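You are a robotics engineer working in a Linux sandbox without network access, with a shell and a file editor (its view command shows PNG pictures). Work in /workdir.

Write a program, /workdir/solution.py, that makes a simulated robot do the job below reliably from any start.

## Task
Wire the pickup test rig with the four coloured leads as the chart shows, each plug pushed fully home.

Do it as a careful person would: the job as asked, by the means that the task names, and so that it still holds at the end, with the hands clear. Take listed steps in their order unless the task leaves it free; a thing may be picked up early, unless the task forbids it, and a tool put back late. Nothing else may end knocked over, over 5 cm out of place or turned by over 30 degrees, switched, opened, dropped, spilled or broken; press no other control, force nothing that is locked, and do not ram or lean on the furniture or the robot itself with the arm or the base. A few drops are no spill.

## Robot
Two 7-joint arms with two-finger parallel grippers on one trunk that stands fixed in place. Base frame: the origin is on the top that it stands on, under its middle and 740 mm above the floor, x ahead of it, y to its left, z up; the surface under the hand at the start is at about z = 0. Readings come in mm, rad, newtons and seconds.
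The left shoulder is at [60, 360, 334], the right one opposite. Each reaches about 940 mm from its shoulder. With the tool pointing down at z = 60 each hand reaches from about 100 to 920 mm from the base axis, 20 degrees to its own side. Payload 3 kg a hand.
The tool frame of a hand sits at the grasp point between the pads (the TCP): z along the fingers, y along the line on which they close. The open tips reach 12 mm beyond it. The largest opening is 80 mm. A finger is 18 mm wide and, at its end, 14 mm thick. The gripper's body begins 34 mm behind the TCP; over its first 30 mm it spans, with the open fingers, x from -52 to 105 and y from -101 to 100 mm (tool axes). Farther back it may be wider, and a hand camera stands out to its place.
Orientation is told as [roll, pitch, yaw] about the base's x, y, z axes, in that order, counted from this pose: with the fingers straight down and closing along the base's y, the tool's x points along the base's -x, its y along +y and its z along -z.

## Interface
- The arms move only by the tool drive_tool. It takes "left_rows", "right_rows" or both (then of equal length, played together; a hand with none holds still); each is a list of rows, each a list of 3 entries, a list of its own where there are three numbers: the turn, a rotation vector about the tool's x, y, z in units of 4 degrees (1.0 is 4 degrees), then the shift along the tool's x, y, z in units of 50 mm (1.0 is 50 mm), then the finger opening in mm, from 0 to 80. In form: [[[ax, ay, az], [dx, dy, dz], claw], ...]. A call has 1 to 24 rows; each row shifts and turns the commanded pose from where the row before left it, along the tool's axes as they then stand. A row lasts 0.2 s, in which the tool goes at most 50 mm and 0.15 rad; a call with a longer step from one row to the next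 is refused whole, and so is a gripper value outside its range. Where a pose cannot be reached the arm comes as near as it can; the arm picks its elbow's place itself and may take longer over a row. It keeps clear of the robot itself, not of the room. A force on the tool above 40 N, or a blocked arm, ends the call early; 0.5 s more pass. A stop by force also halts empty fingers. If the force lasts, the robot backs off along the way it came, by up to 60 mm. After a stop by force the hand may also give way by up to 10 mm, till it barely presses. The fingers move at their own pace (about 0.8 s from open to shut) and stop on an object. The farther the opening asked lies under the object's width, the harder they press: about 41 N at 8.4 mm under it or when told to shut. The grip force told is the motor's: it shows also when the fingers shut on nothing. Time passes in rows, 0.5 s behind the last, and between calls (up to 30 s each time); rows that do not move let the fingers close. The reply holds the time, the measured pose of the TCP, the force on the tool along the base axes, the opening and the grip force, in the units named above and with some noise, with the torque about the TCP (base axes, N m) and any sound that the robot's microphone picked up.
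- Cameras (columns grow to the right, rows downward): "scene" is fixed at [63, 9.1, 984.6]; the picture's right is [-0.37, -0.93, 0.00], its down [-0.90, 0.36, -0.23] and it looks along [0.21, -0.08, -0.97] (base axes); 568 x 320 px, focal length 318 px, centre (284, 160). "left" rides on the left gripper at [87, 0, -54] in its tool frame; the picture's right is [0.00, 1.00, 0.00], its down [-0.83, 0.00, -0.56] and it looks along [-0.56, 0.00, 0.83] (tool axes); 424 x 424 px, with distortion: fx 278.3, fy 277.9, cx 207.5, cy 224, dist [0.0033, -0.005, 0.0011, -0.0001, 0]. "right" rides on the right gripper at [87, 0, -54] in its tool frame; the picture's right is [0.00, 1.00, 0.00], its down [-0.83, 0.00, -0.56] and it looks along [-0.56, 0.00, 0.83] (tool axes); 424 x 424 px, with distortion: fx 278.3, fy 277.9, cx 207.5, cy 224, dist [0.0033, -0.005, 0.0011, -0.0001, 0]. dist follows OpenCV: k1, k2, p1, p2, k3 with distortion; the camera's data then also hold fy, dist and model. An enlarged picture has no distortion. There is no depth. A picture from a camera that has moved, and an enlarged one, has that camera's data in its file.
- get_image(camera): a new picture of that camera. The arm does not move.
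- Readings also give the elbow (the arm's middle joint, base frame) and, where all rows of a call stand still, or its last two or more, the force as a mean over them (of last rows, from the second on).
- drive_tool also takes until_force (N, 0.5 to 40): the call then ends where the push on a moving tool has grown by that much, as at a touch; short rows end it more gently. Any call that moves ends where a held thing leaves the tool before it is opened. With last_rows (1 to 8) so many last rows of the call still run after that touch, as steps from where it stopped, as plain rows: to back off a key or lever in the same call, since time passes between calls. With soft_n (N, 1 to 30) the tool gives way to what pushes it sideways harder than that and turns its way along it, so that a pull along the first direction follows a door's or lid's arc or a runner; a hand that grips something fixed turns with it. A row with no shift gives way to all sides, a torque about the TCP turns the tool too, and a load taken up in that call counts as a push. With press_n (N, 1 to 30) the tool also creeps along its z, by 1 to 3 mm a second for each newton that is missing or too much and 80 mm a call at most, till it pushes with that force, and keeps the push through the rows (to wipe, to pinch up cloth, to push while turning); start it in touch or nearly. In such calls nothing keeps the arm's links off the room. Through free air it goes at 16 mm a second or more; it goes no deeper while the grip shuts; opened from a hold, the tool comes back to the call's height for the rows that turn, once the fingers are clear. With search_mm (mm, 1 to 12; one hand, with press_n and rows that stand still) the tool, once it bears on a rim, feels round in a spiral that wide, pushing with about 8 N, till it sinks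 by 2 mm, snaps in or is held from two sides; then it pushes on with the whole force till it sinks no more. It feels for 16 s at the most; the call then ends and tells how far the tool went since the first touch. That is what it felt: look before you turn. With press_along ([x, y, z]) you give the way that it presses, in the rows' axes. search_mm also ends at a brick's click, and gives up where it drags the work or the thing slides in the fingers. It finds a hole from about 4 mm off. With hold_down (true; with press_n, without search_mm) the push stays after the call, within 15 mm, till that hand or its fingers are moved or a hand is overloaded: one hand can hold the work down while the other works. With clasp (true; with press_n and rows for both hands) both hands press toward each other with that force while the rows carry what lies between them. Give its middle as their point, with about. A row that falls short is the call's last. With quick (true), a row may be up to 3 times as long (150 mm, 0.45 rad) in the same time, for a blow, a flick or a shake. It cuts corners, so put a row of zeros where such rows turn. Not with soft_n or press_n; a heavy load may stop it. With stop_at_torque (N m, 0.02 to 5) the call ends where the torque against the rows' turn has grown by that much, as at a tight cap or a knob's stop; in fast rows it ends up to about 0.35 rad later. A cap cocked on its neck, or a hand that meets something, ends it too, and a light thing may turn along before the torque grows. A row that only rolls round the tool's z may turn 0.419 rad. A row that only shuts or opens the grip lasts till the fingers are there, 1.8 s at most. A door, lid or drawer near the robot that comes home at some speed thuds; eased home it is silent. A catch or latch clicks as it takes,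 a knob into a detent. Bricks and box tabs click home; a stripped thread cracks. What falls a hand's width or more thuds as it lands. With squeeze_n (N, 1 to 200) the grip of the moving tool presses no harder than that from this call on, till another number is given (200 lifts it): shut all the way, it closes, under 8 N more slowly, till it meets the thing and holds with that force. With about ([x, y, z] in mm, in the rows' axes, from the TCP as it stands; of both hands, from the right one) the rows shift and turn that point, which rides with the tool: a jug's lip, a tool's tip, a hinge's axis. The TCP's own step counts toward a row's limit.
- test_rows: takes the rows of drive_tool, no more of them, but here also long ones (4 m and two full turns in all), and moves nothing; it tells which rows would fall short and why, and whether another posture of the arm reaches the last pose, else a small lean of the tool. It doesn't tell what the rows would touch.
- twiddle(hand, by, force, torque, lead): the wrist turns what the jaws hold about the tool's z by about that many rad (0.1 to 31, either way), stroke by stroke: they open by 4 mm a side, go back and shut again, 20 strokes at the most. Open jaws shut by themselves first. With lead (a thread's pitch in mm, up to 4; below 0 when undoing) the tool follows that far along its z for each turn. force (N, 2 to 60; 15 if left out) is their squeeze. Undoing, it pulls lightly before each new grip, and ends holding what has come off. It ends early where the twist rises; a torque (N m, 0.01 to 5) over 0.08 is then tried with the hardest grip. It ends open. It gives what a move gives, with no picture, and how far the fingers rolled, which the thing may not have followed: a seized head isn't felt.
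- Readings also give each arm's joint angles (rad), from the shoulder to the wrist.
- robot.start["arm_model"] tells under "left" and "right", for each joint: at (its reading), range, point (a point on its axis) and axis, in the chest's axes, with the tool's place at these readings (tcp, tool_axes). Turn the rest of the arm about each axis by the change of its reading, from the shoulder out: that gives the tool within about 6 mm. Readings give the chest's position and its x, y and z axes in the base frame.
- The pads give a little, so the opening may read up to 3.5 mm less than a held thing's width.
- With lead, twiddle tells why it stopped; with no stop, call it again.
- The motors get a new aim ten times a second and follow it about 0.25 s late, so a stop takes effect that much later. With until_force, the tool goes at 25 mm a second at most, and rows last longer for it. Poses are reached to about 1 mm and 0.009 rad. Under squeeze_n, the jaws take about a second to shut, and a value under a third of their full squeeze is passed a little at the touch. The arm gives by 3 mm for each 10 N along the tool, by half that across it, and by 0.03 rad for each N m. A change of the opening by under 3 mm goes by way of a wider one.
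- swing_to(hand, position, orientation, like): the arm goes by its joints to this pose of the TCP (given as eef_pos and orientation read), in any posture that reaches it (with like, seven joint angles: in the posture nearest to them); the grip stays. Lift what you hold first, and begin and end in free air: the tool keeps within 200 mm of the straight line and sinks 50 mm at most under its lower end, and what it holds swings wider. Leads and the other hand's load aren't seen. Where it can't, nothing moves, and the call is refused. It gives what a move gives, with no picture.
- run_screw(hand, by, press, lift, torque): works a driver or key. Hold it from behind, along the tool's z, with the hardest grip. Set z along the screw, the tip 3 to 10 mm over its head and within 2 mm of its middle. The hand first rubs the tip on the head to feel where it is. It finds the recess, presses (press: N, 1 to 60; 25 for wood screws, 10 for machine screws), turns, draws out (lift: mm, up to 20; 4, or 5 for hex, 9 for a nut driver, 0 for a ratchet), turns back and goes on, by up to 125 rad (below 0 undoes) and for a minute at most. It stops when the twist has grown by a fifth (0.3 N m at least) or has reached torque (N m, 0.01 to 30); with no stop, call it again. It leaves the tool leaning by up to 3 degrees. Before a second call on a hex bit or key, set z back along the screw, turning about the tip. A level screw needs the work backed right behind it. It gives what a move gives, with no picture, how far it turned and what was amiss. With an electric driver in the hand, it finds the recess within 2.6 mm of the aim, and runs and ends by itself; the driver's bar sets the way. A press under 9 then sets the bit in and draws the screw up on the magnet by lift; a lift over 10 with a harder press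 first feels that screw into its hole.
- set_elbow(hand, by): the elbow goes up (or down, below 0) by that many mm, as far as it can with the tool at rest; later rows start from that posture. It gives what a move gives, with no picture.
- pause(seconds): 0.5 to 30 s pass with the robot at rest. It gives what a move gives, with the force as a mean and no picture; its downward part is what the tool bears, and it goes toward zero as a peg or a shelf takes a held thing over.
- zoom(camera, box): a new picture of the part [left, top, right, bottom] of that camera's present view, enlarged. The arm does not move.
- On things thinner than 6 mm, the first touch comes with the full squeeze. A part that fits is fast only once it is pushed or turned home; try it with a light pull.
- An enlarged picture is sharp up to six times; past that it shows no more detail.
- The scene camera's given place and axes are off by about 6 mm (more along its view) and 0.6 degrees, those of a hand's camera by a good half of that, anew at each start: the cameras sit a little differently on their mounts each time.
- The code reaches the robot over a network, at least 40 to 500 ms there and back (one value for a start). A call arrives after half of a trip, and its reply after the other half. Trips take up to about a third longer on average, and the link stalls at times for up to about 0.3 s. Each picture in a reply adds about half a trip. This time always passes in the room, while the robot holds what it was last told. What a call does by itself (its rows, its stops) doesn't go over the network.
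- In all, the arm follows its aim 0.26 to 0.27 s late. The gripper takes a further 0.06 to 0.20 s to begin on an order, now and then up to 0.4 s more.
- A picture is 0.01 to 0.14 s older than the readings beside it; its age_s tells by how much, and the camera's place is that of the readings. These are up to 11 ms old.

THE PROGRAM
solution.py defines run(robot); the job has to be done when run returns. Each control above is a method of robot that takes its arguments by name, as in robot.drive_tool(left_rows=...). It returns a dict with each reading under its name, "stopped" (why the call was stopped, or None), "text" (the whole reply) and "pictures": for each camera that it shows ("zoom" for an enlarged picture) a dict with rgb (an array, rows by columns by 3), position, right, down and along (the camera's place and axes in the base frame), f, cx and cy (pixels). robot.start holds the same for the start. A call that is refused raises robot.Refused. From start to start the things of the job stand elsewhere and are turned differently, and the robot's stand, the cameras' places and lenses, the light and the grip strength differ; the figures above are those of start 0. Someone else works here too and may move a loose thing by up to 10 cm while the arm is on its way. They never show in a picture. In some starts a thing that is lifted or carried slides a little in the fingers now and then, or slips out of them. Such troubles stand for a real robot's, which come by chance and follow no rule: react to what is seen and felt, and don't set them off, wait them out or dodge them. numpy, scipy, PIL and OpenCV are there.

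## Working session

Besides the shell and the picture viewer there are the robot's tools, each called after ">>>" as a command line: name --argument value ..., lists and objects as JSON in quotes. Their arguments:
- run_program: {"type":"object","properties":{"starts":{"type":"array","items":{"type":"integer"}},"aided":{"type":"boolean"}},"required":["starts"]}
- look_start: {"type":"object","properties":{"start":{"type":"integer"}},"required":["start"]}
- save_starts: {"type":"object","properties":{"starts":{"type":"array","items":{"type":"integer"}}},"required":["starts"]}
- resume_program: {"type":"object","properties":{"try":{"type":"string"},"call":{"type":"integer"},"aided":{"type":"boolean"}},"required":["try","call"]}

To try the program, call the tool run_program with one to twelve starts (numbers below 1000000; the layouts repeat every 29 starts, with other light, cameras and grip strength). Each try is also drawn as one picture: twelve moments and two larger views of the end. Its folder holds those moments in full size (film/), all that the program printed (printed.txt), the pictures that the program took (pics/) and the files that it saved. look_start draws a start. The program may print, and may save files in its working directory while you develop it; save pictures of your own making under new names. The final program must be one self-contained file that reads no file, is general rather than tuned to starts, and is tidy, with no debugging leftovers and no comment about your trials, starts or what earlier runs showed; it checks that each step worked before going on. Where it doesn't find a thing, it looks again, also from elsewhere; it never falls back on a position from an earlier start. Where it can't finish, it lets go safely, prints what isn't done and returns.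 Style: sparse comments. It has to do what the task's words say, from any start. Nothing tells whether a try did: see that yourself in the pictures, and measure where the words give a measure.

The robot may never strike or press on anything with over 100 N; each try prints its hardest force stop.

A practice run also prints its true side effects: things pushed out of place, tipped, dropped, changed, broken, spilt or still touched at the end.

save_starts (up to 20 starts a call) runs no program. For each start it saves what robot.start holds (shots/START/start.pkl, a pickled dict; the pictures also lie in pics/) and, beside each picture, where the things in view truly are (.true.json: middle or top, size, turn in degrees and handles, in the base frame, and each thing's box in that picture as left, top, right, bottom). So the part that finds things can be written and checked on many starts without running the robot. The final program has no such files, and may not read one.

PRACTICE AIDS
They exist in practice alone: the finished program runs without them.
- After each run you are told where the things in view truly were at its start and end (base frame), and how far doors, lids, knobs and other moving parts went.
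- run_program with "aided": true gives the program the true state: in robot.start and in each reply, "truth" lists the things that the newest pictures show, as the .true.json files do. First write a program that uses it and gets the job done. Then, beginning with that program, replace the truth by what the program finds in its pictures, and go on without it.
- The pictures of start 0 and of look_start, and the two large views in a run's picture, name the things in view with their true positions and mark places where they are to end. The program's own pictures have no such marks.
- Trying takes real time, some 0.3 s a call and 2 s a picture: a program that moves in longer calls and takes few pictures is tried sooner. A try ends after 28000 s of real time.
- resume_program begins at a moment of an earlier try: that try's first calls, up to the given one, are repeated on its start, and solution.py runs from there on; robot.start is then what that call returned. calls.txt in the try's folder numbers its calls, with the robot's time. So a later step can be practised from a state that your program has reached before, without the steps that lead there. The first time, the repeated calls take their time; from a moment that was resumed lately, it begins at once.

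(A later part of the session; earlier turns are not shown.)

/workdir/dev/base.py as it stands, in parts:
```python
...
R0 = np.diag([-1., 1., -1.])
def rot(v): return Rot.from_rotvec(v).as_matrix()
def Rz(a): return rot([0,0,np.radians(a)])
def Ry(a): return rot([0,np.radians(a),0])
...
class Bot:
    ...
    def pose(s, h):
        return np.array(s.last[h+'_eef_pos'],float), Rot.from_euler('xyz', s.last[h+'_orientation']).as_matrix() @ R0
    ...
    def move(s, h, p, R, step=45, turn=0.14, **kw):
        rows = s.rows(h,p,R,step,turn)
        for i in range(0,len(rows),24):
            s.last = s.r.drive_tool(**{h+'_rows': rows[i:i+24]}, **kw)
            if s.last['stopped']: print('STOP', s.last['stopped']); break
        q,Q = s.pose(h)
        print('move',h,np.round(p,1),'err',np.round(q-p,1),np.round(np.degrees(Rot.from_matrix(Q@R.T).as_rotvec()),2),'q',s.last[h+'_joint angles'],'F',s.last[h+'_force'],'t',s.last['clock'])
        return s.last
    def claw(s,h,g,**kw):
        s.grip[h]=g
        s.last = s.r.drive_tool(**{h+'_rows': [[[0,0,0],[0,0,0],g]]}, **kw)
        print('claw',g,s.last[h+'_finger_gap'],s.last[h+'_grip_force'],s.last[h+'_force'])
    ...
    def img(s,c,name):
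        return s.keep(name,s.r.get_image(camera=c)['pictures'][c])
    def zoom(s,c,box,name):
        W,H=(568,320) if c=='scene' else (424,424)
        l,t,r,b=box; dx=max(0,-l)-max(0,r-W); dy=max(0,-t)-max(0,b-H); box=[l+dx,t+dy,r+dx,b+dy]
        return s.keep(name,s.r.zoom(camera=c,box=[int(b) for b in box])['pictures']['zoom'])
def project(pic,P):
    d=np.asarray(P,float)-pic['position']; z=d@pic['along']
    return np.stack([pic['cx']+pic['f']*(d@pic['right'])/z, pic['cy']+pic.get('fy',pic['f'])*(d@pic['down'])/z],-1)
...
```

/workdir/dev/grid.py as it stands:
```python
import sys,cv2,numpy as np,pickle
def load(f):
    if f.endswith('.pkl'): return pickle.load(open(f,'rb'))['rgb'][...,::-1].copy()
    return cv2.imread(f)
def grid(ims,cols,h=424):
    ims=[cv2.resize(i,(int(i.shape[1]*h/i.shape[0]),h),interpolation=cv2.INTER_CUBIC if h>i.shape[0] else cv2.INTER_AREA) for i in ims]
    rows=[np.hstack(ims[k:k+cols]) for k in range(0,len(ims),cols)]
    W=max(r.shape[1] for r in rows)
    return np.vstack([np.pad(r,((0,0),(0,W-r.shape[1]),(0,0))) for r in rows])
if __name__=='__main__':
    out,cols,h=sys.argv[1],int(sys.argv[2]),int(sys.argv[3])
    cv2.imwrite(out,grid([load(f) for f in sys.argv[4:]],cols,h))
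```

>>> run_program --starts '[0]' --aided true

```text
start 0: the program ran to its end; ended at 17 s after 16 calls; force stops 0; side effects: none; picture: runs/006_start0/film.png
truly, at the start (base frame, mm): red patch lead middle [102.0, 62.0, 3.0]; red jack plug middle [156.0, -63.0, 7.0], turned -141.0 degrees; red jack plug middle [190.0, -42.0, 7.0], turned 9.0 degrees; yellow patch lead middle [330.0, 149.0, 3.0]; yellow jack plug middle [279.0, 22.0, 7.0], turned 173.0 degrees; yellow jack plug middle [318.0, 12.0, 7.0], turned 179.0 degrees; blue patch lead middle [281.0, -370.0, 5.0]; blue jack plug middle [206.0, -256.0, 7.0], turned 28.0 degrees; blue jack plug middle [238.0, -239.0, 7.0], turned 24.0 degrees; white patch lead middle [283.0, -360.0, 6.0]; white jack plug middle [283.0, -230.0, 8.0], turned 172.0 degrees; white jack plug middle [316.0, -227.0, 7.0], turned 161.0 degrees; wiring chart middle [612.0, -164.0, 133.0], turned -91.0 degrees
truly, at the end (base frame, mm): red patch lead middle [102.0, 62.0, 3.0]; red jack plug middle [156.0, -63.0, 7.0], turned -141.0 degrees; red jack plug middle [190.0, -42.0, 7.0], turned 9.0 degrees; yellow patch lead middle [330.0, 149.0, 3.0]; yellow jack plug middle [279.0, 22.0, 7.0], turned 173.0 degrees; yellow jack plug middle [318.0, 12.0, 7.0], turned 179.0 degrees; blue patch lead middle [281.0, -370.0, 5.0]; blue jack plug middle [206.0, -256.0, 7.0], turned 28.0 degrees; blue jack plug middle [238.0, -239.0, 7.0], turned 24.0 degrees; white patch lead middle [283.0, -360.0, 6.0]; white jack plug middle [283.0, -230.0, 8.0], turned 172.0 degrees; white jack plug middle [316.0, -227.0, 7.0], turned 161.0 degrees; wiring chart middle [612.0, -164.0, 133.0], turned -91.0 degrees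; pickup cover middle [385.0, 355.0, 17.0], turned -90.0 degrees; pole piece board middle [325.0, 355.0, 7.0], turned -90.0 degrees
move left [450 200 330] err [ 0.9 -0.1  0.6] [0.   0.   0.11] q [0.354, -0.377, 0.033, 2.47, 0.014, 1.047, 0.379] F [-0.9, -0.9, 0.2] t 2.4
move right [ 400 -200  300] err [-0.5  2.  -1. ] [-0.17  0.    0.  ] q [0.206, -0.504, 0.234, 2.651, 0.131, 0.988, 0.34] F [-0.5, -0.3, -0.1] t 4.0
claw 14 13.6 0.0 [0.5, 0.2, 0.1]
move left [400 120 300] err [-1.1  0.  -0.3] [-0.21 -0.06  0.2 ] q [1.391, -0.833, -1.028, 2.847, 0.529, 0.398, -1.639] F [-0.3, 0.1, 0.3] t 9.4
move right [ 400 -200  300] err [ 0.8 -2.1  0.8] [0.   0.   0.13] q [0.492, -0.497, -0.056, 2.653, -0.033, 0.986, -1.112] F [0.4, 0.1, 0.3] t 13.0
claw 80 79.9 0.0 [-0.2, 0.0, -0.1]
move right [ 400 -200  300] err [-0.5 -0.7  1.5] [ 0.08 -0.08 -0.08] q [0.349, -0.503, 0.087, 2.653, 0.051, 0.988, -0.386] F [0.2, 0.1, -0.6] t 16.5
```

```bash
cd /workdir/runs/006_start0; python3 - <<'E'
import sys; sys.path.insert(0,'/workdir/dev')
from base import *
from grid import grid
L=lambda n: pickle.load(open(f'{n}.pkl','rb'))
out=[]
def ortho(pic,c,ex,ez,half,S):
    n=560; s=2*half/n
    X,Z=np.meshgrid((np.arange(n)-n/2)*s,(np.arange(n)-n/2)*s)
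    P=np.array(c)+X[...,None]*np.array(ex)+(-Z[...,None])*np.array(ez)
    uv=project(pic,P).astype(np.float32)
    im=cv2.remap(pic['rgb'][...,::-1].copy(),uv[...,0],uv[...,1],cv2.INTER_CUBIC)
    for k in np.arange(-200,201,S):
        for a in (0,1):
            q=int(n/2+k/s)
            if 0<=q<n:
                o=im.copy()
                cv2.line(o,(q,0) if a else (0,q),(q,n) if a else (n,q),(0,255,255) if k else (0,0,255),1); im=cv2.addWeighted(im,.7,o,.3,0)
    return im
out=[ortho(L('a1'),[399.5,-200,359],[1,0,0],[0,0,1],130,20),ortho(L('a2'),[399.5,-185,299],[1,0,0],[0,0,1],45,10),L('r1')['rgb'][...,::-1],
ortho(L('b1'),[400.8,-202,360.8],[1,0,0],[0,0,1],130,20),ortho(L('b2'),[400.8,-193,300.8],[1,0,0],[0,0,1],45,10),L('c2')['rgb'][::-1,::-1,::-1]]
cv2.imwrite('/workdir/v/g.png',grid(out,3,560))
E
```

```text
(no output)
```

View /workdir/v/g.png

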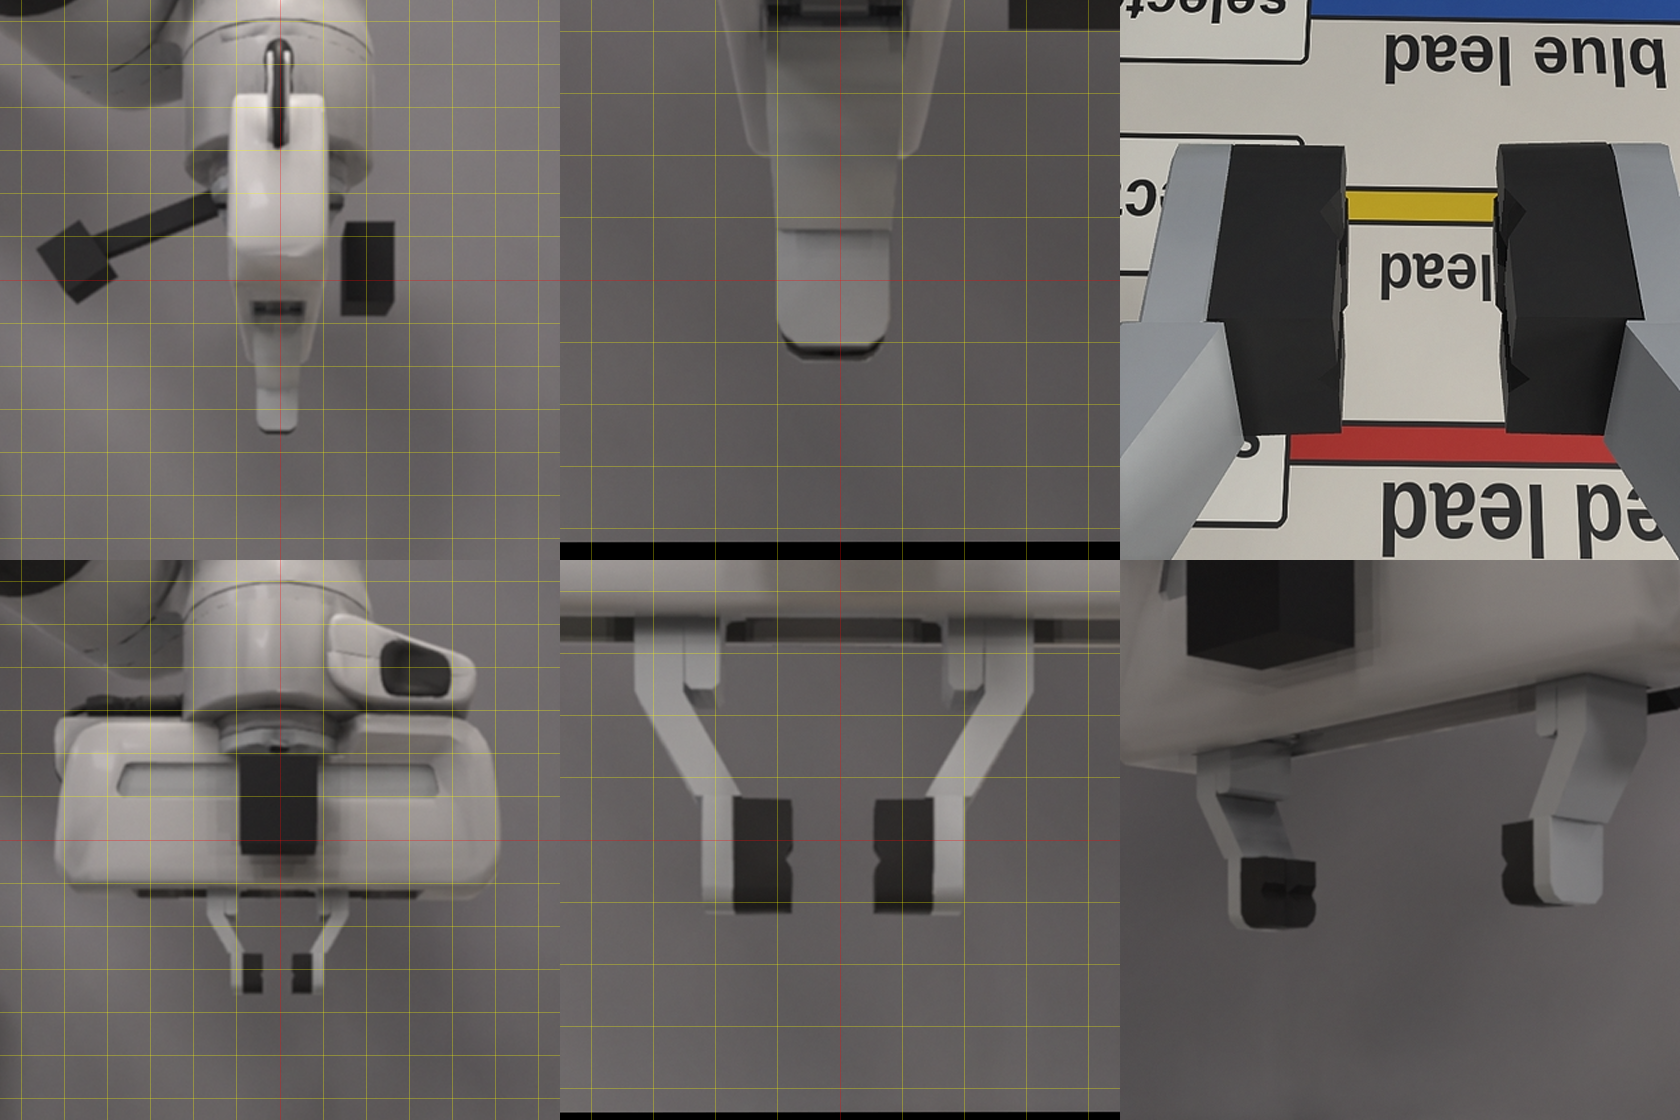

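```bash
cd /workdir; cat > dev/kin.py <<'E'
import numpy as np, pickle
from base import *
def skew(a): return np.array([[0,-a[2],a[1]],[a[2],0,-a[0]],[-a[1],a[0],0]])
class Arm:
    def __init__(s,start,h):
        m=start['arm_model'][h]; C=np.array(start['chest axes']).T; c=np.array(start['chest position'])
        s.at=np.array(m['at']); s.lo,s.hi=np.array(m['range']).T
        s.pt=np.array(m['point'])@C.T+c; s.ax=np.array(m['axis'])@C.T; s.ax/=np.linalg.norm(s.ax,axis=1)[:,None]
        s.tcp=C@np.array(m['tcp'])+c; s.R=C@np.array(m['tool_axes']).T
        s.K=[skew(a) for a in s.ax]; s.K2=[k@k for k in s.K]
    def fk(s,q):
        R=np.eye(3); t=np.zeros(3); P=[];A=[]
        for i in range(7):
            P.append(R@s.pt[i]+t); A.append(R@s.ax[i]); d=q[i]-s.at[i]
            E=np.eye(3)+np.sin(d)*s.K[i]+(1-np.cos(d))*s.K2[i]
            t=t+R@(s.pt[i]-E@s.pt[i]); R=R@E
        return R@s.tcp+t,R@s.R,np.array(P),np.array(A)
    def ik(s,p,R,q,fix=None,it=60):
        q=np.array(q,float)
        for _ in range(it):
            p0,Ra,P,A=s.fk(q)
            e=np.r_[(p-p0)/300,Rot.from_matrix(R@Ra.T).as_rotvec()]
            if np.abs(e).max()<2e-4: return q
            J=np.vstack([np.cross(A,p0-P).T/300,A.T])
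            if fix is not None: J[:,fix]=0
            d=J.T@np.linalg.solve(J@J.T+1e-4*np.eye(6),e)
            q=np.clip(q+d*min(1,0.4/np.abs(d).max()),s.lo,s.hi)
        return None
E
cat > dev/k1.py <<'E'
from kin import *
np.set_printoptions(precision=2,suppress=True,linewidth=200)
st=pickle.load(open('/workdir/shots/0/start.pkl','rb'))
arms={h:Arm(st,h) for h in ('left','right')}
p,R,P,A=arms['right'].fk([-0.77, -0.37, 1.566, 2.92, -0.705, -0.093, 1.56]); print(p,P)
def sols(a,p,R):
    out=[]
    for q3 in (-0.9,-0.45,0,0.45,0.9):
        best=None
        for q7 in (-2.8,-.8,1.2):
            q=np.array([0.5-q3,0,q3,2.3,0,0.8,q7]); r=a.ik(np.array(p,float),R,q,fix=2)
            if r is not None:
                m=np.minimum(r-a.lo,a.hi-r).min()
                if best is None or m>best[0]: best=(m,r)
        if best: out.append(best)
    return out
for h in arms:
  for y in (152,32,-107,-191,-288):
    for psi in (-30,0,30):
        s=sols(arms[h],[407,y,70],Rz(psi)@Ry(-50)@R0)
        if s:
            m,q=max(s,key=lambda t:t[0]); print(h,y,psi,len(s),round(m,2),q,arms[h].fk(q)[2][3].round())
        else: print(h,y,psi,'none')
E
cd dev; python3 k1.py
python3 - <<'E'
import sys; sys.path.insert(0,'/workdir/dev')
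from base import *
from grid import grid
out=[]
for i in (1,6,12,14,21,25):
    pic=pickle.load(open(f'/workdir/shots/{i}/start.pkl','rb'))['pictures']['scene']
    X,Y=np.meshgrid(np.arange(850,-150,-2.5),np.arange(500,-800,-2.5),indexing='ij')
    uv=project(pic,np.stack([X,Y,0*X],-1)).astype(np.float32)
    im=cv2.remap(pic['rgb'][...,::-1].copy(),uv[...,0],uv[...,1],cv2.INTER_LINEAR)
    for x in range(-100,850,100): cv2.line(im,(0,int((850-x)/2.5)),(10 if x else 520,int((850-x)/2.5)),(0,255,255),1)
    for y in (0,-500,-600,-700): cv2.line(im,(int((500-y)/2.5),0),(int((500-y)/2.5),400),(0,255,255),1)
    out.append(im)
cv2.imwrite('/workdir/v/g.png',grid(out,3,400))
E
```

```text
[ 328.98 -104.34  108.49] [[  60.24 -359.98  333.9 ]
 [  60.24 -359.98  333.9 ]
 [ -21.83 -280.47  628.54]
 [  35.85 -221.46  628.71]
 [ 243.7  -193.29  296.67]
 [ 243.7  -193.29  296.67]
 [ 288.03 -104.81  199.73]]
left 152 -30 none
left 152 0 5 0.37 [ 1.64  0.37 -0.9   2.67 -2.39  0.5  -3.07] [113. 193. 610.]
left 152 30 5 0.18 [ 1.23  0.29 -0.45  2.63 -1.57  0.72 -3.47] [148. 219. 615.]
left 32 -30 none
left 32 0 4 0.34 [ 1.8   0.56 -0.9   2.43 -1.94  0.34 -3.31] [ 75. 140. 575.]
left 32 30 3 0.07 [ 0.1   0.64  0.9   2.35 -1.61  1.33 -3.58] [283. 273. 556.]
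left -107 -30 none
left -107 0 none
left -107 30 1 0.06 [ 1.99  0.94 -0.9   2.03 -0.27  0.66  2.02] [  4.  73. 480.]
left -191 -30 1 0.47 [ 2.04  1.2  -0.9   1.77  2.39  0.01 -1.15] [-23.  52. 402.]
left -191 0 1 0.13 [ 1.94  0.97 -0.9   1.98 -0.59  0.28  1.95] [ 14.  67. 470.]
left -191 30 1 0.19 [ 1.94  1.11 -0.9   1.7  -0.07  0.84  1.89] [  8.  51. 427.]
left -288 -30 3 0.39 [ 2.    1.33 -0.9   1.64  1.36  0.03 -0.04] [-13.  43. 358.]
left -288 0 2 0.46 [ 1.91  1.19 -0.9   1.61 -0.13  0.46  1.62] [ 16.  44. 405.]
left -288 30 2 0.24 [ 1.78  1.34 -0.9   1.13  0.05  1.14  1.84] [ 57.  34. 356.]
right 152 -30 1 0.14 [ 1.97  1.03 -0.9   1.86 -0.15  0.75  1.94] [  3. -61. 452.]
right 152 0 none
right 152 30 1 0.1 [ 1.94  1.04 -0.9   2.27 -0.02 -0.48  1.08] [ 14. -58. 451.]
right 32 -30 1 0.02 [ 0.22  0.77  0.9   2.17 -1.58  1.43 -3.63] [ 296. -241.  526.]
right 32 0 3 0.44 [ 2.19  1.09 -0.9   2.42  0.9  -0.13  0.74] [-62. -75. 436.]
right 32 30 none
right -107 -30 5 0.12 [ 0.41  0.35  0.45  2.54 -1.58  0.99 -3.52] [ 209. -257.  606.]
right -107 0 5 0.45 [ 1.72  0.44 -0.9   2.58 -2.23  0.44 -3.14] [  98. -171.  598.]
right -107 30 none
right -191 -30 5 0.26 [ 1.61  0.37 -0.9   2.69 -1.65  0.55 -3.39] [ 118. -197.  611.]
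right -191 0 5 0.3 [ 1.56  0.31 -0.9   2.74 -2.51  0.56 -3.04] [ 127. -215.  619.]
right -191 30 none
right -288 -30 5 0.23 [ 1.36  0.26 -0.9   2.8  -2.07  0.61 -3.22] [ 150. -247.  627.]
right -288 0 5 0.04 [-0.72  0.18  0.9   2.9  -2.82  0.78 -3.37] [ 184. -382.  635.]
right -288 30 5 0.17 [-0.88  0.21  0.9   2.86  2.69  0.66 -3.25] [ 184. -409.  632.]
```

View /workdir/v/g.png

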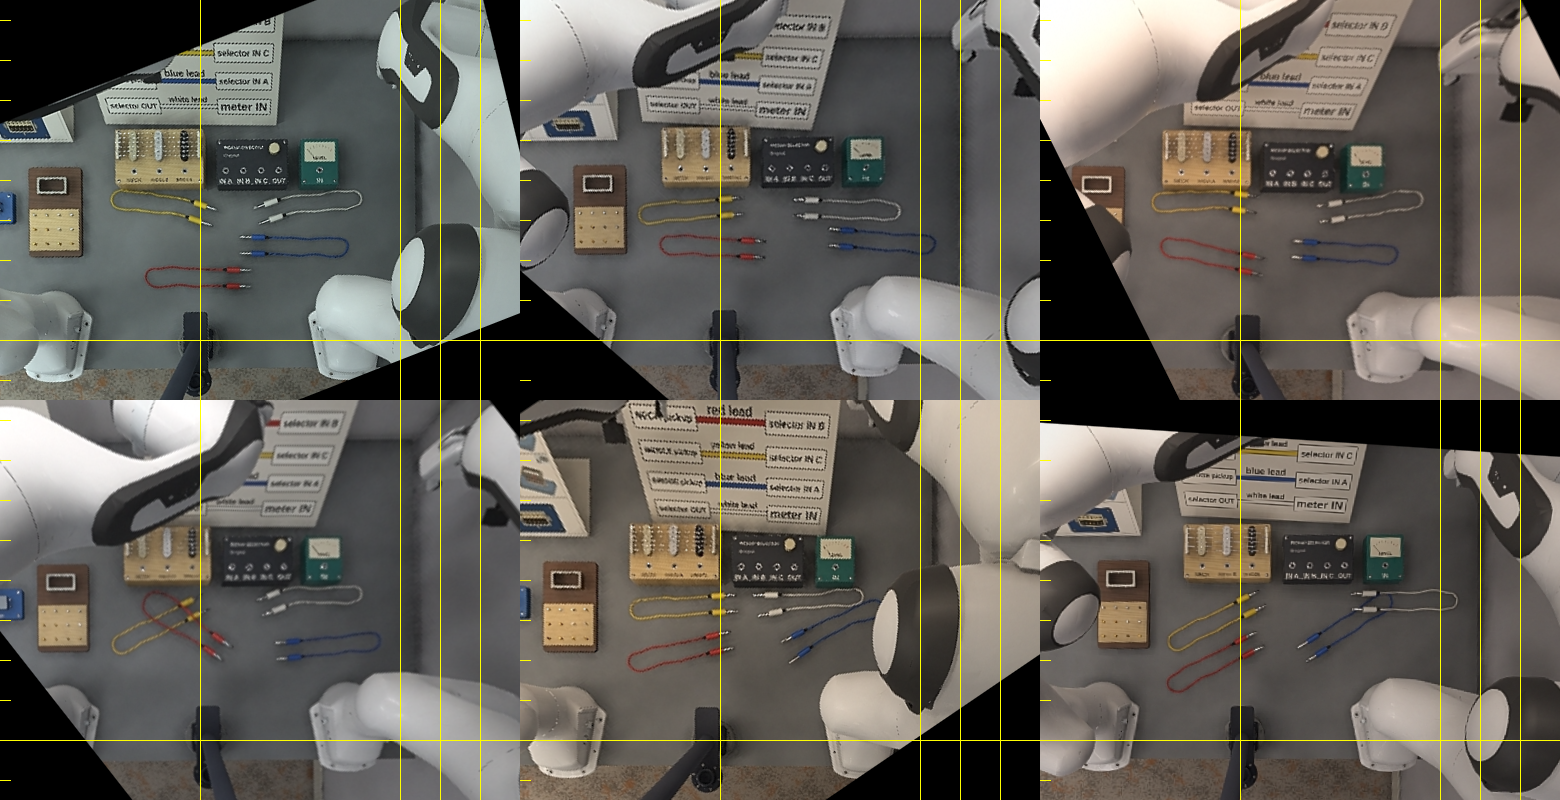

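```bash
cd /workdir/dev; cat >> kin.py <<'E'

def axrot(a,t):
    K=skew(a); t=np.asarray(t)[...,None,None]
    return np.eye(3)+np.sin(t)*K+(1-np.cos(t))*(K@K)
def ang(a,u,v):
    u=u-(u@a)[...,None]*a; v=v-(v@a)[...,None]*a
    return np.arctan2(np.cross(u,v)@a,(u*v).sum(-1))
def two(a,b,u,v,sg):
    # rot(a,t1) rot(b,t2) u = v, a perpendicular to b
    al=v@a; be=u@b; g2=(u*u).sum(-1)-al**2-be**2
    z=al[...,None]*a+be[...,None]*b+sg*np.sqrt(np.where(g2<0,np.nan,g2))[...,None]*np.cross(a,b)
    return ang(a,z,v),ang(b,u,z)
mv=lambda M,v:(M@v[...,None])[...,0]
def allik(s,p,R,n=60):
    q7=np.linspace(s.lo[6],s.hi[6],n); S=s.pt[0]; W=s.pt[4]; A=s.ax
    Rt=R@s.R.T; E7=axrot(A[6],-(q7-s.at[6]))
    R6=Rt@E7; w=p+mv(Rt,s.pt[6]+mv(E7,W-s.pt[6])-s.tcp)
    u=W-s.pt[3]; v=S-s.pt[3]; d2=((w-S)**2).sum(-1)
    c=(u@u+v@v-d2)/(2*np.linalg.norm(u)*np.linalg.norm(v)); c=np.where(np.abs(c)>1,np.nan,c)
    out=[]
    for s4 in (1,-1):
        t4=ang(A[3],u,v)+s4*np.arccos(c); E4=axrot(A[3],t4)
        s4v=s.pt[3]+mv(E4.transpose(0,2,1),v)-W; s6v=mv(R6.transpose(0,2,1),S-w)
        for s5 in (1,-1):
            t5,t6=two(A[4],A[5],s6v,s4v,s5)
            R3=R6@(E4@axrot(A[4],t5)@axrot(A[5],t6)).transpose(0,2,1)
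            for s2 in (1,-1):
                t1,t2=two(A[0],A[1],np.tile(A[2],(n,1)),mv(R3,A[2]),s2)
                E3=(axrot(A[0],t1)@axrot(A[1],t2)).transpose(0,2,1)@R3
                t3=ang(A[2],np.tile(A[3],(n,1)),mv(E3,A[3]))
                q=np.stack([t1,t2,t3,t4,t5,t6,q7-s.at[6]],1)+s.at
                q=(q-s.lo+1e-9)%(2*np.pi)+s.lo-1e-9
                out.append(q[np.all(q<=s.hi+1e-6,1)])
    return np.vstack(out)
def segd(a,b,c,d,n=8):
    t=np.linspace(0,1,n)[:,None]; P=a+(b-a)*t
    e=d-c; k=np.clip((P-c)@e/(e@e+1e-9),0,1)[:,None]
    return np.linalg.norm(P-c-k*e,axis=1).min()
def caps(s,q):
    p,R,P,A=s.fk(q)
    T=lambda *v:p+R@np.array(v,float)
    fore0=P[4]+A[4]*np.sign(A[4]@(P[3]-P[4]))*384
    return dict(up=(P[0],P[2],65),elb=(P[3]-A[3]*55,P[3]+A[3]*55,62),fore=(fore0,P[4],60),wr=(P[4]-A[5]*40,P[4]+A[5]*40,55),
      l6=(P[4],P[6],55),l7=(T(0,0,-260),T(0,0,-130),48),hand=(T(0,-75,-65),T(0,75,-65),32),cam=(T(94,0,-67),T(40,0,-90),19))
def clear(s,q):
    c=caps(s,q); S=s.pt[0]; p,R,P,A=s.fk(q); res={}
    O=S*[1,-1,1]
    for k,(a,b,r) in c.items():
        res[k+'-post']=min(segd(a,b,np.array([10,0,0.]),np.array([10,0,1000.]))-r-25,segd(a,b,np.array([20,0,0.]),np.array([40,0,90.]))-r-45)
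        res[k+'-wall']=min(a[1],b[1])-r+540
        if k not in('up','elb'):
            res[k+'-own']=min(segd(a,b,S*[1,1,0],S)-r-75,segd(a,b,S-A[1]*55,S+A[1]*55)-r-65)
            res[k+'-oth']=segd(a,b,O*[1,1,0],O)-r-100
        if k in('wr','l6','l7','hand','cam'): res[k+'-up']=segd(a,b,P[0],P[2])-r-60
        if k in('elb','fore','wr','l6','l7'): res[k+'-tab']=min(a[2],b[2])-r-20
    k=min(res,key=res.get); return res[k],k
def best(s,p,R,n=60):
    Q=allik(s,np.array(p,float),R,n); b=None
    for q in Q:
        m=np.minimum(q-s.lo,s.hi-q).min()
        if b is not None and m*200<b[0]: continue
        c,k=clear(s,q); sc=min(m*200,c)
        if b is None or sc>b[0]: b=(sc,q,round(m,2),round(c),k)
    return b
E
cat > k2.py <<'E'
from kin import *
np.set_printoptions(precision=2,suppress=True,linewidth=200)
st=pickle.load(open('/workdir/shots/0/start.pkl','rb'))
arms={h:Arm(st,h) for h in ('left','right')}
a=arms['right']; q=np.array([-0.77, -0.37, 1.566, 2.92, -0.705, -0.093, 1.56]); print(clear(a,q))
p,R,_,_=a.fk(q); Q=allik(a,p,R); print(len(Q),max(np.abs(a.fk(x)[0]-p).max() for x in Q))
for al,flip in ((50,0),(30,0),(15,0),(65,180)):
 print('tilt',al,'flip',flip)
 for h in arms:
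  for y in (152,32,-107,-191,-288):
    line=f'{h:5s} {y:5d} '
    for psi in (-45,-30,-15,0,15,30,45):
        b=best(arms[h],[407,y,70],Rz(psi)@Ry(-al)@R0@Rz(flip))
        line+= f'{b[0]:5.0f}({b[1][4]:4.1f},{b[1][6]:4.1f}) ' if b else '        -        '
    print(line)
E
python3 k2.py
```

```text
(np.float64(55.7973638454971), 'fore-own')
108 0.06102775039931885
tilt 50 flip 0
left    152    28( 2.7,-2.6)         -           34(-2.7,-3.5)    59(-2.4,-3.1)    59(-1.9,-3.3)    19(-1.8,-3.6)    19(-1.2,-3.6) 
left     32    12(-2.8, 1.4)    28(-2.7, 1.9)    59(-2.4,-3.2)    43(-1.9,-3.4)    -0(-1.8,-3.6)    -0(-1.3,-3.6)    19(-1.2,-3.6) 
left   -107    45(-2.6, 1.8)    58(-2.4,-3.4)    39(-2.6, 1.9)    11(-2.6, 2.0)   -49( 0.7, 1.2)   -34( 0.7, 1.4)    -0(-1.2,-3.6) 
left   -191    59(-2.6, 1.7)    58(-2.5, 1.8)    39(-2.5, 1.9)    13(-2.5, 2.0)   -25( 0.8, 1.2)   -18( 0.8, 1.4)   -38( 0.8, 1.6) 
left   -288    59(-2.5, 1.6)    58(-2.4, 1.8)    39(-2.4, 1.9)    16(-2.4, 2.0)     0(-2.4, 2.1)   -24(-0.5, 2.1)         -        
right   152     0(-1.7,-3.6)   -25( 0.7, 1.4)   -32( 0.8, 1.2)    10(-2.5, 2.0)    39(-2.5, 1.9)    44(-2.6, 1.8)    57(-2.6, 1.8) 
right    32    19(-1.8,-3.6)     0(-1.8,-3.6)   -42(-2.9,-1.7)    19(-1.7,-3.6)    57(-2.2,-3.4)    52(-2.6,-3.4)     0(-2.7, 2.0) 
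right  -107    19(-1.2,-3.6)    19(-1.7,-3.6)    39(-1.8,-3.5)    59(-2.2,-3.2)    58(-2.6,-3.4)     4( 2.8,-1.0)    12( 2.8,-2.4) 
right  -191    39(-1.6,-3.5)    39(-1.8,-3.5)    59(-2.1,-3.2)    59(-2.6,-2.9)    10(-2.8,-3.6)         -           46( 2.6,-2.9) 
right  -288    53(-1.7,-3.4)    53(-2.1,-3.1)    49(-2.6,-2.8)     9(-2.8,-3.5)         -           34( 2.7,-3.2)    36( 2.3,-3.0) 
tilt 30 flip 0
left    152    82( 2.3,-2.3)    73(-2.3, 1.7)    58(-2.2, 1.8)    79(-2.5,-3.2)    52( 1.2, 0.1)    40( 2.3,-0.8)    38(-0.3, 1.9) 
left     32    82(-2.2, 1.2)    82(-2.2, 1.5)    69(-2.4,-3.3)    38(-2.2, 1.9)    33(-0.7, 1.9)    30(-0.4, 1.9)    19(-0.2, 2.0) 
left   -107    82(-2.1, 1.3)    82(-2.1, 1.6)    58(-2.1, 1.8)    39(-0.9, 1.9)    29(-0.6, 1.9)    19(-0.4, 2.0)     0(-0.2, 2.1) 
left   -191    82(-1.1, 1.3)    82(-1.2, 1.6)    62(-1.0, 1.7)    43(-0.8, 1.8)    27(-0.6, 1.9)    12(-0.4, 2.0)    -2(-0.2, 2.1) 
left   -288    82(-0.8, 1.0)    82(-1.0, 1.4)    78(-1.2, 1.7)    58(-0.9, 1.8)    39(-0.7, 1.9)    18(-0.4, 2.0)     0(-0.2, 2.1) 
right   152     0(-0.2, 2.1)    15(-0.4, 2.0)    27(-0.6, 1.9)    39(-0.9, 1.9)    58(-2.1, 1.8)    78(-1.9, 1.7)    82(-1.9, 1.5) 
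right    32    12(-0.2, 2.0)    20(-0.3, 1.9)    33(-0.6, 1.9)    35(-0.9, 1.9)    46( 1.5,-0.6)    58(-2.5,-3.4)    78(-2.1, 1.7) 
right  -107    32(-0.2, 1.9)    36(-0.5, 1.9)    42( 1.9,-0.5)    74(-2.3,-3.3)    58(-2.5,-3.4)    54( 2.6,-2.1)    82( 2.4,-2.3) 
right  -191    39(-0.3, 1.9)    51( 2.0,-0.4)    82(-2.2,-3.2)    69(-2.5,-3.3)    42( 2.7,-2.0)    71( 2.5,-2.2)    80( 2.5,-2.7) 
right  -288    66( 2.1,-0.4)    82(-2.5,-2.9)    70(-2.5,-3.3)    42( 2.7,-1.9)    57( 2.6,-2.2)    62( 2.6,-2.8)    62( 2.2,-2.8) 
tilt 15 flip 0
left    152    80(-1.5, 0.9)    82(-1.5, 1.3)    82(-1.6, 1.6)    74(-1.3, 1.7)    66(-1.0, 1.7)    62(-0.6, 1.7)    64( 0.3, 1.3) 
left     32    92( 1.1,-0.9)    92( 0.8,-0.3)    92(-0.4, 0.9)    92(-0.2, 1.0)    92(-0.3, 1.4)    90(-0.2, 1.6)    69(-0.0, 1.7) 
left   -107    92( 0.0, 0.1)    92(-0.2, 0.6)    92(-0.5, 1.1)    92(-0.5, 1.4)    87(-0.4, 1.6)    58(-0.3, 1.8)    39(-0.1, 1.9) 
left   -191    92(-0.2, 0.4)    92(-0.4, 0.8)    92(-0.5, 1.2)    92(-0.6, 1.5)    78(-0.5, 1.7)    54(-0.2, 1.8)    22( 0.0, 1.9) 
left   -288    92(-0.5, 0.6)    92(-0.5, 0.9)    92(-0.7, 1.3)    92(-0.6, 1.5)    78(-0.5, 1.7)    39(-0.4, 1.9)    19(-0.1, 2.0) 
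right   152    34(-0.0, 1.9)    58(-0.3, 1.8)    78(-0.5, 1.7)    92(-0.6, 1.5)    92(-0.4, 1.1)    92(-0.4, 0.8)    92(-0.1, 0.3) 
right    32    58(-0.0, 1.8)    78(-0.3, 1.7)    92(-0.5, 1.6)    92(-0.3, 1.2)    92(-0.2, 0.8)    92( 0.2, 0.2)    92( 0.5,-0.3) 
right  -107    81(-0.0, 1.6)    78(-0.5, 1.7)    78(-0.8, 1.7)    82(-1.1, 1.6)    88(-1.3, 1.5)    92( 1.4,-1.0)    90( 1.4,-1.3) 
right  -191    55( 0.7, 0.9)    55( 1.0, 0.4)    62( 1.2,-0.1)    72( 2.5,-1.8)    90( 1.9,-1.4)    92( 1.9,-1.8)    80(-1.6, 1.0) 
right  -288    52(-2.6,-2.6)    68(-2.5,-3.0)    86( 2.1,-1.3)    92( 2.4,-1.9)    92( 2.4,-2.3)    84( 2.2,-2.4)    57( 1.6,-2.0) 
tilt 65 flip 180
left    152    37( 2.7,-0.5)         -           37(-2.6, 0.3)    37(-2.3, 0.1)    37(-1.9,-0.1)    37(-2.6,-0.7)    37(-2.2,-0.4) 
left     32         -           20(-2.8, 0.3)    37(-2.4, 0.0)    37(-2.0,-0.2)    37(-2.6,-0.8)    37(-2.3,-0.6)    37(-1.0,-0.4) 
left   -107         -           37(-2.5,-0.1)    37(-2.1,-0.3)    37(-2.6,-0.9)    37(-2.4,-0.8)    37(-2.2,-0.6)    37(-1.0,-0.5) 
left   -191    19(-2.8,-0.3)    37(-2.3,-0.3)    37(-2.6,-1.0)    37(-2.6,-1.0)    13(-1.7,-0.6)     4(-1.4,-0.6)    32(-2.0,-0.6) 
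left   -288    37(-2.6,-0.3)    37(-2.1,-0.5)    31(-2.1,-0.8)   -15(-1.9,-0.8)   -28(-1.7,-0.8)     2(-2.1,-0.9)         -        
right   152    37(-1.9,-0.5)    21(-2.3,-0.7)    37(-2.0,-0.6)    37(-2.2,-0.7)    37(-2.2,-0.5)    37(-2.5,-0.5)     6(-2.8,-0.2) 
right    32    37(-1.5,-0.3)    37(-2.3,-0.6)    37(-2.5,-0.8)    37(-2.5,-0.8)    37(-2.4,-0.4)    37(-2.6, 0.1)         -        
right  -107    37(-1.7,-0.3)    37(-1.9,-0.3)    37(-1.9,-0.3)    37(-2.1, 0.0)    37(-2.5, 0.2)         -            6( 2.8,-0.4) 
right  -191    37(-1.3,-0.3)    37(-1.9,-0.3)    37(-2.0, 0.0)    37(-2.4, 0.2)    26(-2.7, 0.4)     8(-2.8, 1.8)    36( 2.6,-0.2) 
right  -288    37(-1.8,-0.2)    37(-1.9, 0.1)    35(-2.3, 0.3)     9(-2.7, 0.1)    -3(-2.8, 2.0)    17( 2.6,-0.1)    28( 2.2, 0.0) 
```

```bash
cd /workdir; cat > dev/e3.py <<'E'
def frame(z,x):
    z=np.array(z,float); z/=np.linalg.norm(z); x=np.array(x,float); x=x-z*(x@z); x/=np.linalg.norm(x)
    return np.column_stack([x,np.cross(z,x),z])
def look(b,c,P,half,name):
    p=b.img(c,name+'_'); u,v=project(p,P); return b.zoom(c,[u-half,v-half,u+half,v+half],name)
def rest(b,h,p):
    b.last=b.r.pause(seconds=0.5); print('   rest err',np.round(b.pose(h)[0]-p,1),b.last[h+'_force'],b.last[h+'_finger_gap'])
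def run(robot):
    b=Bot(robot)
    b.move('left',[400,280,300],Rz(-45)@R0)
    c=np.array([318,12,7.]); u=np.array([-.215,-.977,0])
    g=c+22*u; RA=frame([0,0,-1],u)
    b.grip['right']=24
    b.move('right',[g[0],g[1],200],RA); rest(b,'right',[g[0],g[1],200])
    b.move('right',[g[0],g[1],40],RA); rest(b,'right',[g[0],g[1],40])
    b.move('right',[g[0],g[1],40],RA); rest(b,'right',[g[0],g[1],40])
    b.img('right','a')
    b.move('right',[g[0],g[1],5],RA,step=10,until_force=4)
    rest(b,'right',[g[0],g[1],5])
    p,_=b.pose('right'); b.move('right',p+[0,0,1.5],RA)
    b.claw('right',0)
    b.img('right','b')
    b.move('right',[g[0],g[1],100],RA,step=25)
    be=np.radians(35); u=np.array([0,-np.cos(be),-np.sin(be)]); zA=np.array([0,np.sin(be),-np.cos(be)])
    RA=frame(zA,u); H=np.array([300,-10,170.])
    b.move('right',H,RA); rest(b,'right',H)
    b.img('right','c')
    b.move('left',[470,60,260],Ry(65)@R0@Rz(0)) if 0 else None
    a=np.radians(50); zB=np.array([0,-np.cos(a),-np.sin(a)]); RB=frame(zB,[0,1,0])
    S=b.pose('right')[0]+5.5*zA; G=S-38*u
    b.grip['left']=34
    b.move('left',G-100*zB,RB); rest(b,'left',G-100*zB)
    b.img('left','d')
    sp=robot.start['pictures']['scene']; U,V=project(sp,H); b.zoom('scene',[U-70,V-45,U+70,V+45],'s1')
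    b.move('left',G-30*zB,RB,step=15); b.img('left','e')
    b.move('left',G,RB,step=8); rest(b,'left',G)
    b.img('left','f'); b.img('right','f2')
    b.claw('left',0); rest(b,'left',G); print(b.last['right_force'])
    b.claw('right',30)
    b.move('right',H-60*zA+20*u,RA)
    b.img('left','g'); b.img('right','g2')
    b.move('right',[380,-200,200],Rz(90)@Ry(-40)@R0)
    RI=Ry(15)@R0
    b.move('left',[400,92,170],RI)
    b.img('left','h'); look(b,'right',[400,92,130],70,'h2')
E
cat dev/base.py dev/e3.py > solution.py
```

```text
(no output)
```

>>> run_program --starts '[0]' --aided true

```text
start 0: the program ran to its end; ended at 39 s after 38 calls; force stops 0; side effects: rig yellow lead b is still touched; rig yellow lead is still touched; picture: runs/007_start0/film.png
truly, at the start (base frame, mm): red patch lead middle [102.0, 62.0, 3.0]; red jack plug middle [156.0, -63.0, 7.0], turned -141.0 degrees; red jack plug middle [190.0, -42.0, 7.0], turned 9.0 degrees; yellow patch lead middle [330.0, 149.0, 3.0]; yellow jack plug middle [279.0, 22.0, 7.0], turned 173.0 degrees; yellow jack plug middle [318.0, 12.0, 7.0], turned 179.0 degrees; blue patch lead middle [281.0, -370.0, 5.0]; blue jack plug middle [206.0, -256.0, 7.0], turned 28.0 degrees; blue jack plug middle [238.0, -239.0, 7.0], turned 24.0 degrees; white patch lead middle [283.0, -360.0, 6.0]; white jack plug middle [283.0, -230.0, 8.0], turned 172.0 degrees; white jack plug middle [316.0, -227.0, 7.0], turned 161.0 degrees; wiring chart middle [612.0, -164.0, 133.0], turned -91.0 degrees
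truly, at the end (base frame, mm): red patch lead middle [102.0, 62.0, 3.0]; red jack plug middle [156.0, -63.0, 7.0], turned -141.0 degrees; red jack plug middle [190.0, -42.0, 7.0], turned 9.0 degrees; yellow patch lead middle [320.0, 142.0, 122.0]; yellow jack plug middle [270.0, 23.0, 8.0], turned -5.0 degrees; yellow jack plug middle [400.0, 91.0, 155.0], turned -178.0 degrees; blue patch lead middle [281.0, -370.0, 5.0]; blue jack plug middle [206.0, -256.0, 7.0], turned 28.0 degrees; blue jack plug middle [238.0, -239.0, 7.0], turned 24.0 degrees; white patch lead middle [283.0, -360.0, 6.0]; white jack plug middle [283.0, -230.0, 8.0], turned 172.0 degrees; white jack plug middle [316.0, -227.0, 7.0], turned 161.0 degrees; wiring chart middle [612.0, -164.0, 133.0], turned -91.0 degrees; silver slug middle [315.0, 310.0, 16.0], turned -90.0 degrees; silver slug middle [280.0, 310.0, 16.0], turned -90.0 degrees; pickup cover middle [385.0, 355.0, 17.0], turned -90.0 degrees
 t 5.5
   rest err [-0.7  1.4  1. ] [-0.1, -0.4, 0.5] 23.9
move right [313.3  -9.5  40. ] err [ 1.6  0.4 -1.1] [ 0.02  0.11 -0.01] q [0.663, 0.356, 0.213, 2.576, -0.321, 0.23, -0.176] F [1.0, -0.1, -0.5] t 8.0
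   rest err [ 1.6  0.1 -1.1] [0.1, -0.9, -0.2] 23.9
move right [313.3  -9.5  40. ] err [ 0.  -0.6  0. ] [-0.09 -0.39 -0.07] q [0.682, 0.349, 0.197, 2.583, -0.335, 0.225, -0.157] F [0.7, 0.1, 0.4] t 9.8
   rest err [-0.5 -0.4  0. ] [0.5, 0.2, 0.0] 23.9
STOP stopped in row 4 (right hand): the force on the tool changed by as much as was asked; the commanded pose now lies on the row's line, as far along as the tool got
move right [313.3  -9.5   5. ] err [-0.3 -0.6  7.4] [ 0.02  0.11 -0.07] q [0.721, 0.438, 0.147, 2.553, -0.375, 0.166, -0.129] F [-0.3, -0.5, 1.1] t 13.1
   rest err [-0.1 -0.7  7.4] [-0.7, -0.2, 0.8] 24.0
move right [313.2 -10.2  13.9] err [-0.3  0.  -0.1] [ 0.02  0.11 -0.07] q [0.717, 0.433, 0.152, 2.555, -0.372, 0.169, -0.131] F [0.1, -0.7, -0.2] t 15.0
claw 0 4.8 40.8 [0.3, -0.9, 0.3]
move right [313.3  -9.5 100. ] err [-0.3  0.2 -0.7] [-0.27  0.12 -0.07] q [0.557, 0.162, 0.361, 2.616, -0.155, 0.384, -0.295] F [0.4, 0.7, 0.3] t 17.8
move right [300. -10. 170.] err [ 0.4 -1.7 -0.5] [ 0.01 -0.09 -0.17] q [0.335, -0.131, 0.681, 2.726, 1.656, 0.379, -2.089] F [-0.2, 0.1, -1.3] t 19.5
   rest err [ 0.5 -1.3 -0.3] [-0.9, 0.1, 0.2] 4.8
move left [300.5  87.3 263.6] err [ 1.   1.2 -1.9] [0.24 0.18 0.19] q [1.189, -0.712, -0.487, 3.032, 0.618, 0.328, -1.384] F [0.4, -0.9, 0.2] t 22.9
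   rest err [ 0.8  0.4 -1.8] [0.6, 0.2, 0.0] 34.1
move left [300.5  42.3 210. ] err [-1.4  1.1  1.9] [ 0.01 -0.22 -0.23] q [1.813, -0.562, -0.929, 2.943, 0.883, 0.003, -1.621] F [1.3, 0.0, -0.3] t 26.6
move left [300.5  23.  187. ] err [-0.9 -0.9 -0.1] [ 0.01 -0.09  0.18] q [2.194, -0.621, -1.264, 2.887, 0.894, -0.175, -1.676] F [0.4, 0.4, 0.5] t 28.4
   rest err [-0.8 -0.9  0. ] [0.4, 0.5, 1.5] 34.1
claw 0 13.0 41.2 [2.0, 0.7, 0.0]
   rest err [-0.5 -0.8  0.1] [1.7, 0.2, 0.1] 13.0
[-2.8, -0.8, -1.5]
claw 30 30.2 0.0 [-0.8, 0.2, 0.5]
move right [300.  -60.8 207.7] err [-1.3 -0.7 -0.3] [ 0.01 -0.   -0.1 ] q [0.295, -0.435, 0.611, 2.88, 1.466, 0.597, -1.916] F [0.2, 0.2, 0.2] t 33.9
move right [ 380 -200  200] err [ 0.5 -1.1  0.5] [0.11 0.13 0.24] q [0.017, -0.353, 0.239, 2.866, 1.169, 0.841, -2.244] F [0.5, -0.4, 0.1] t 35.7
move left [400  92 170] err [ 1.7 -0.3 -0.9] [-0.11  0.13 -0.2 ] q [1.016, 0.045, -0.396, 2.454, 0.222, 0.874, 0.454] F [0.1, 0.3, -1.0] t 38.9
```

```bash
cd /workdir/runs/007_start0; python3 ../../dev/grid.py ../../v/g.png 4 400 a.pkl b.pkl c.pkl d.pkl e.pkl f.pkl f2.pkl g.pkl g2.pkl h.pkl h2.pkl h2_.pkl s1.pkl film/11_*.png
```

```text
(no output)
```

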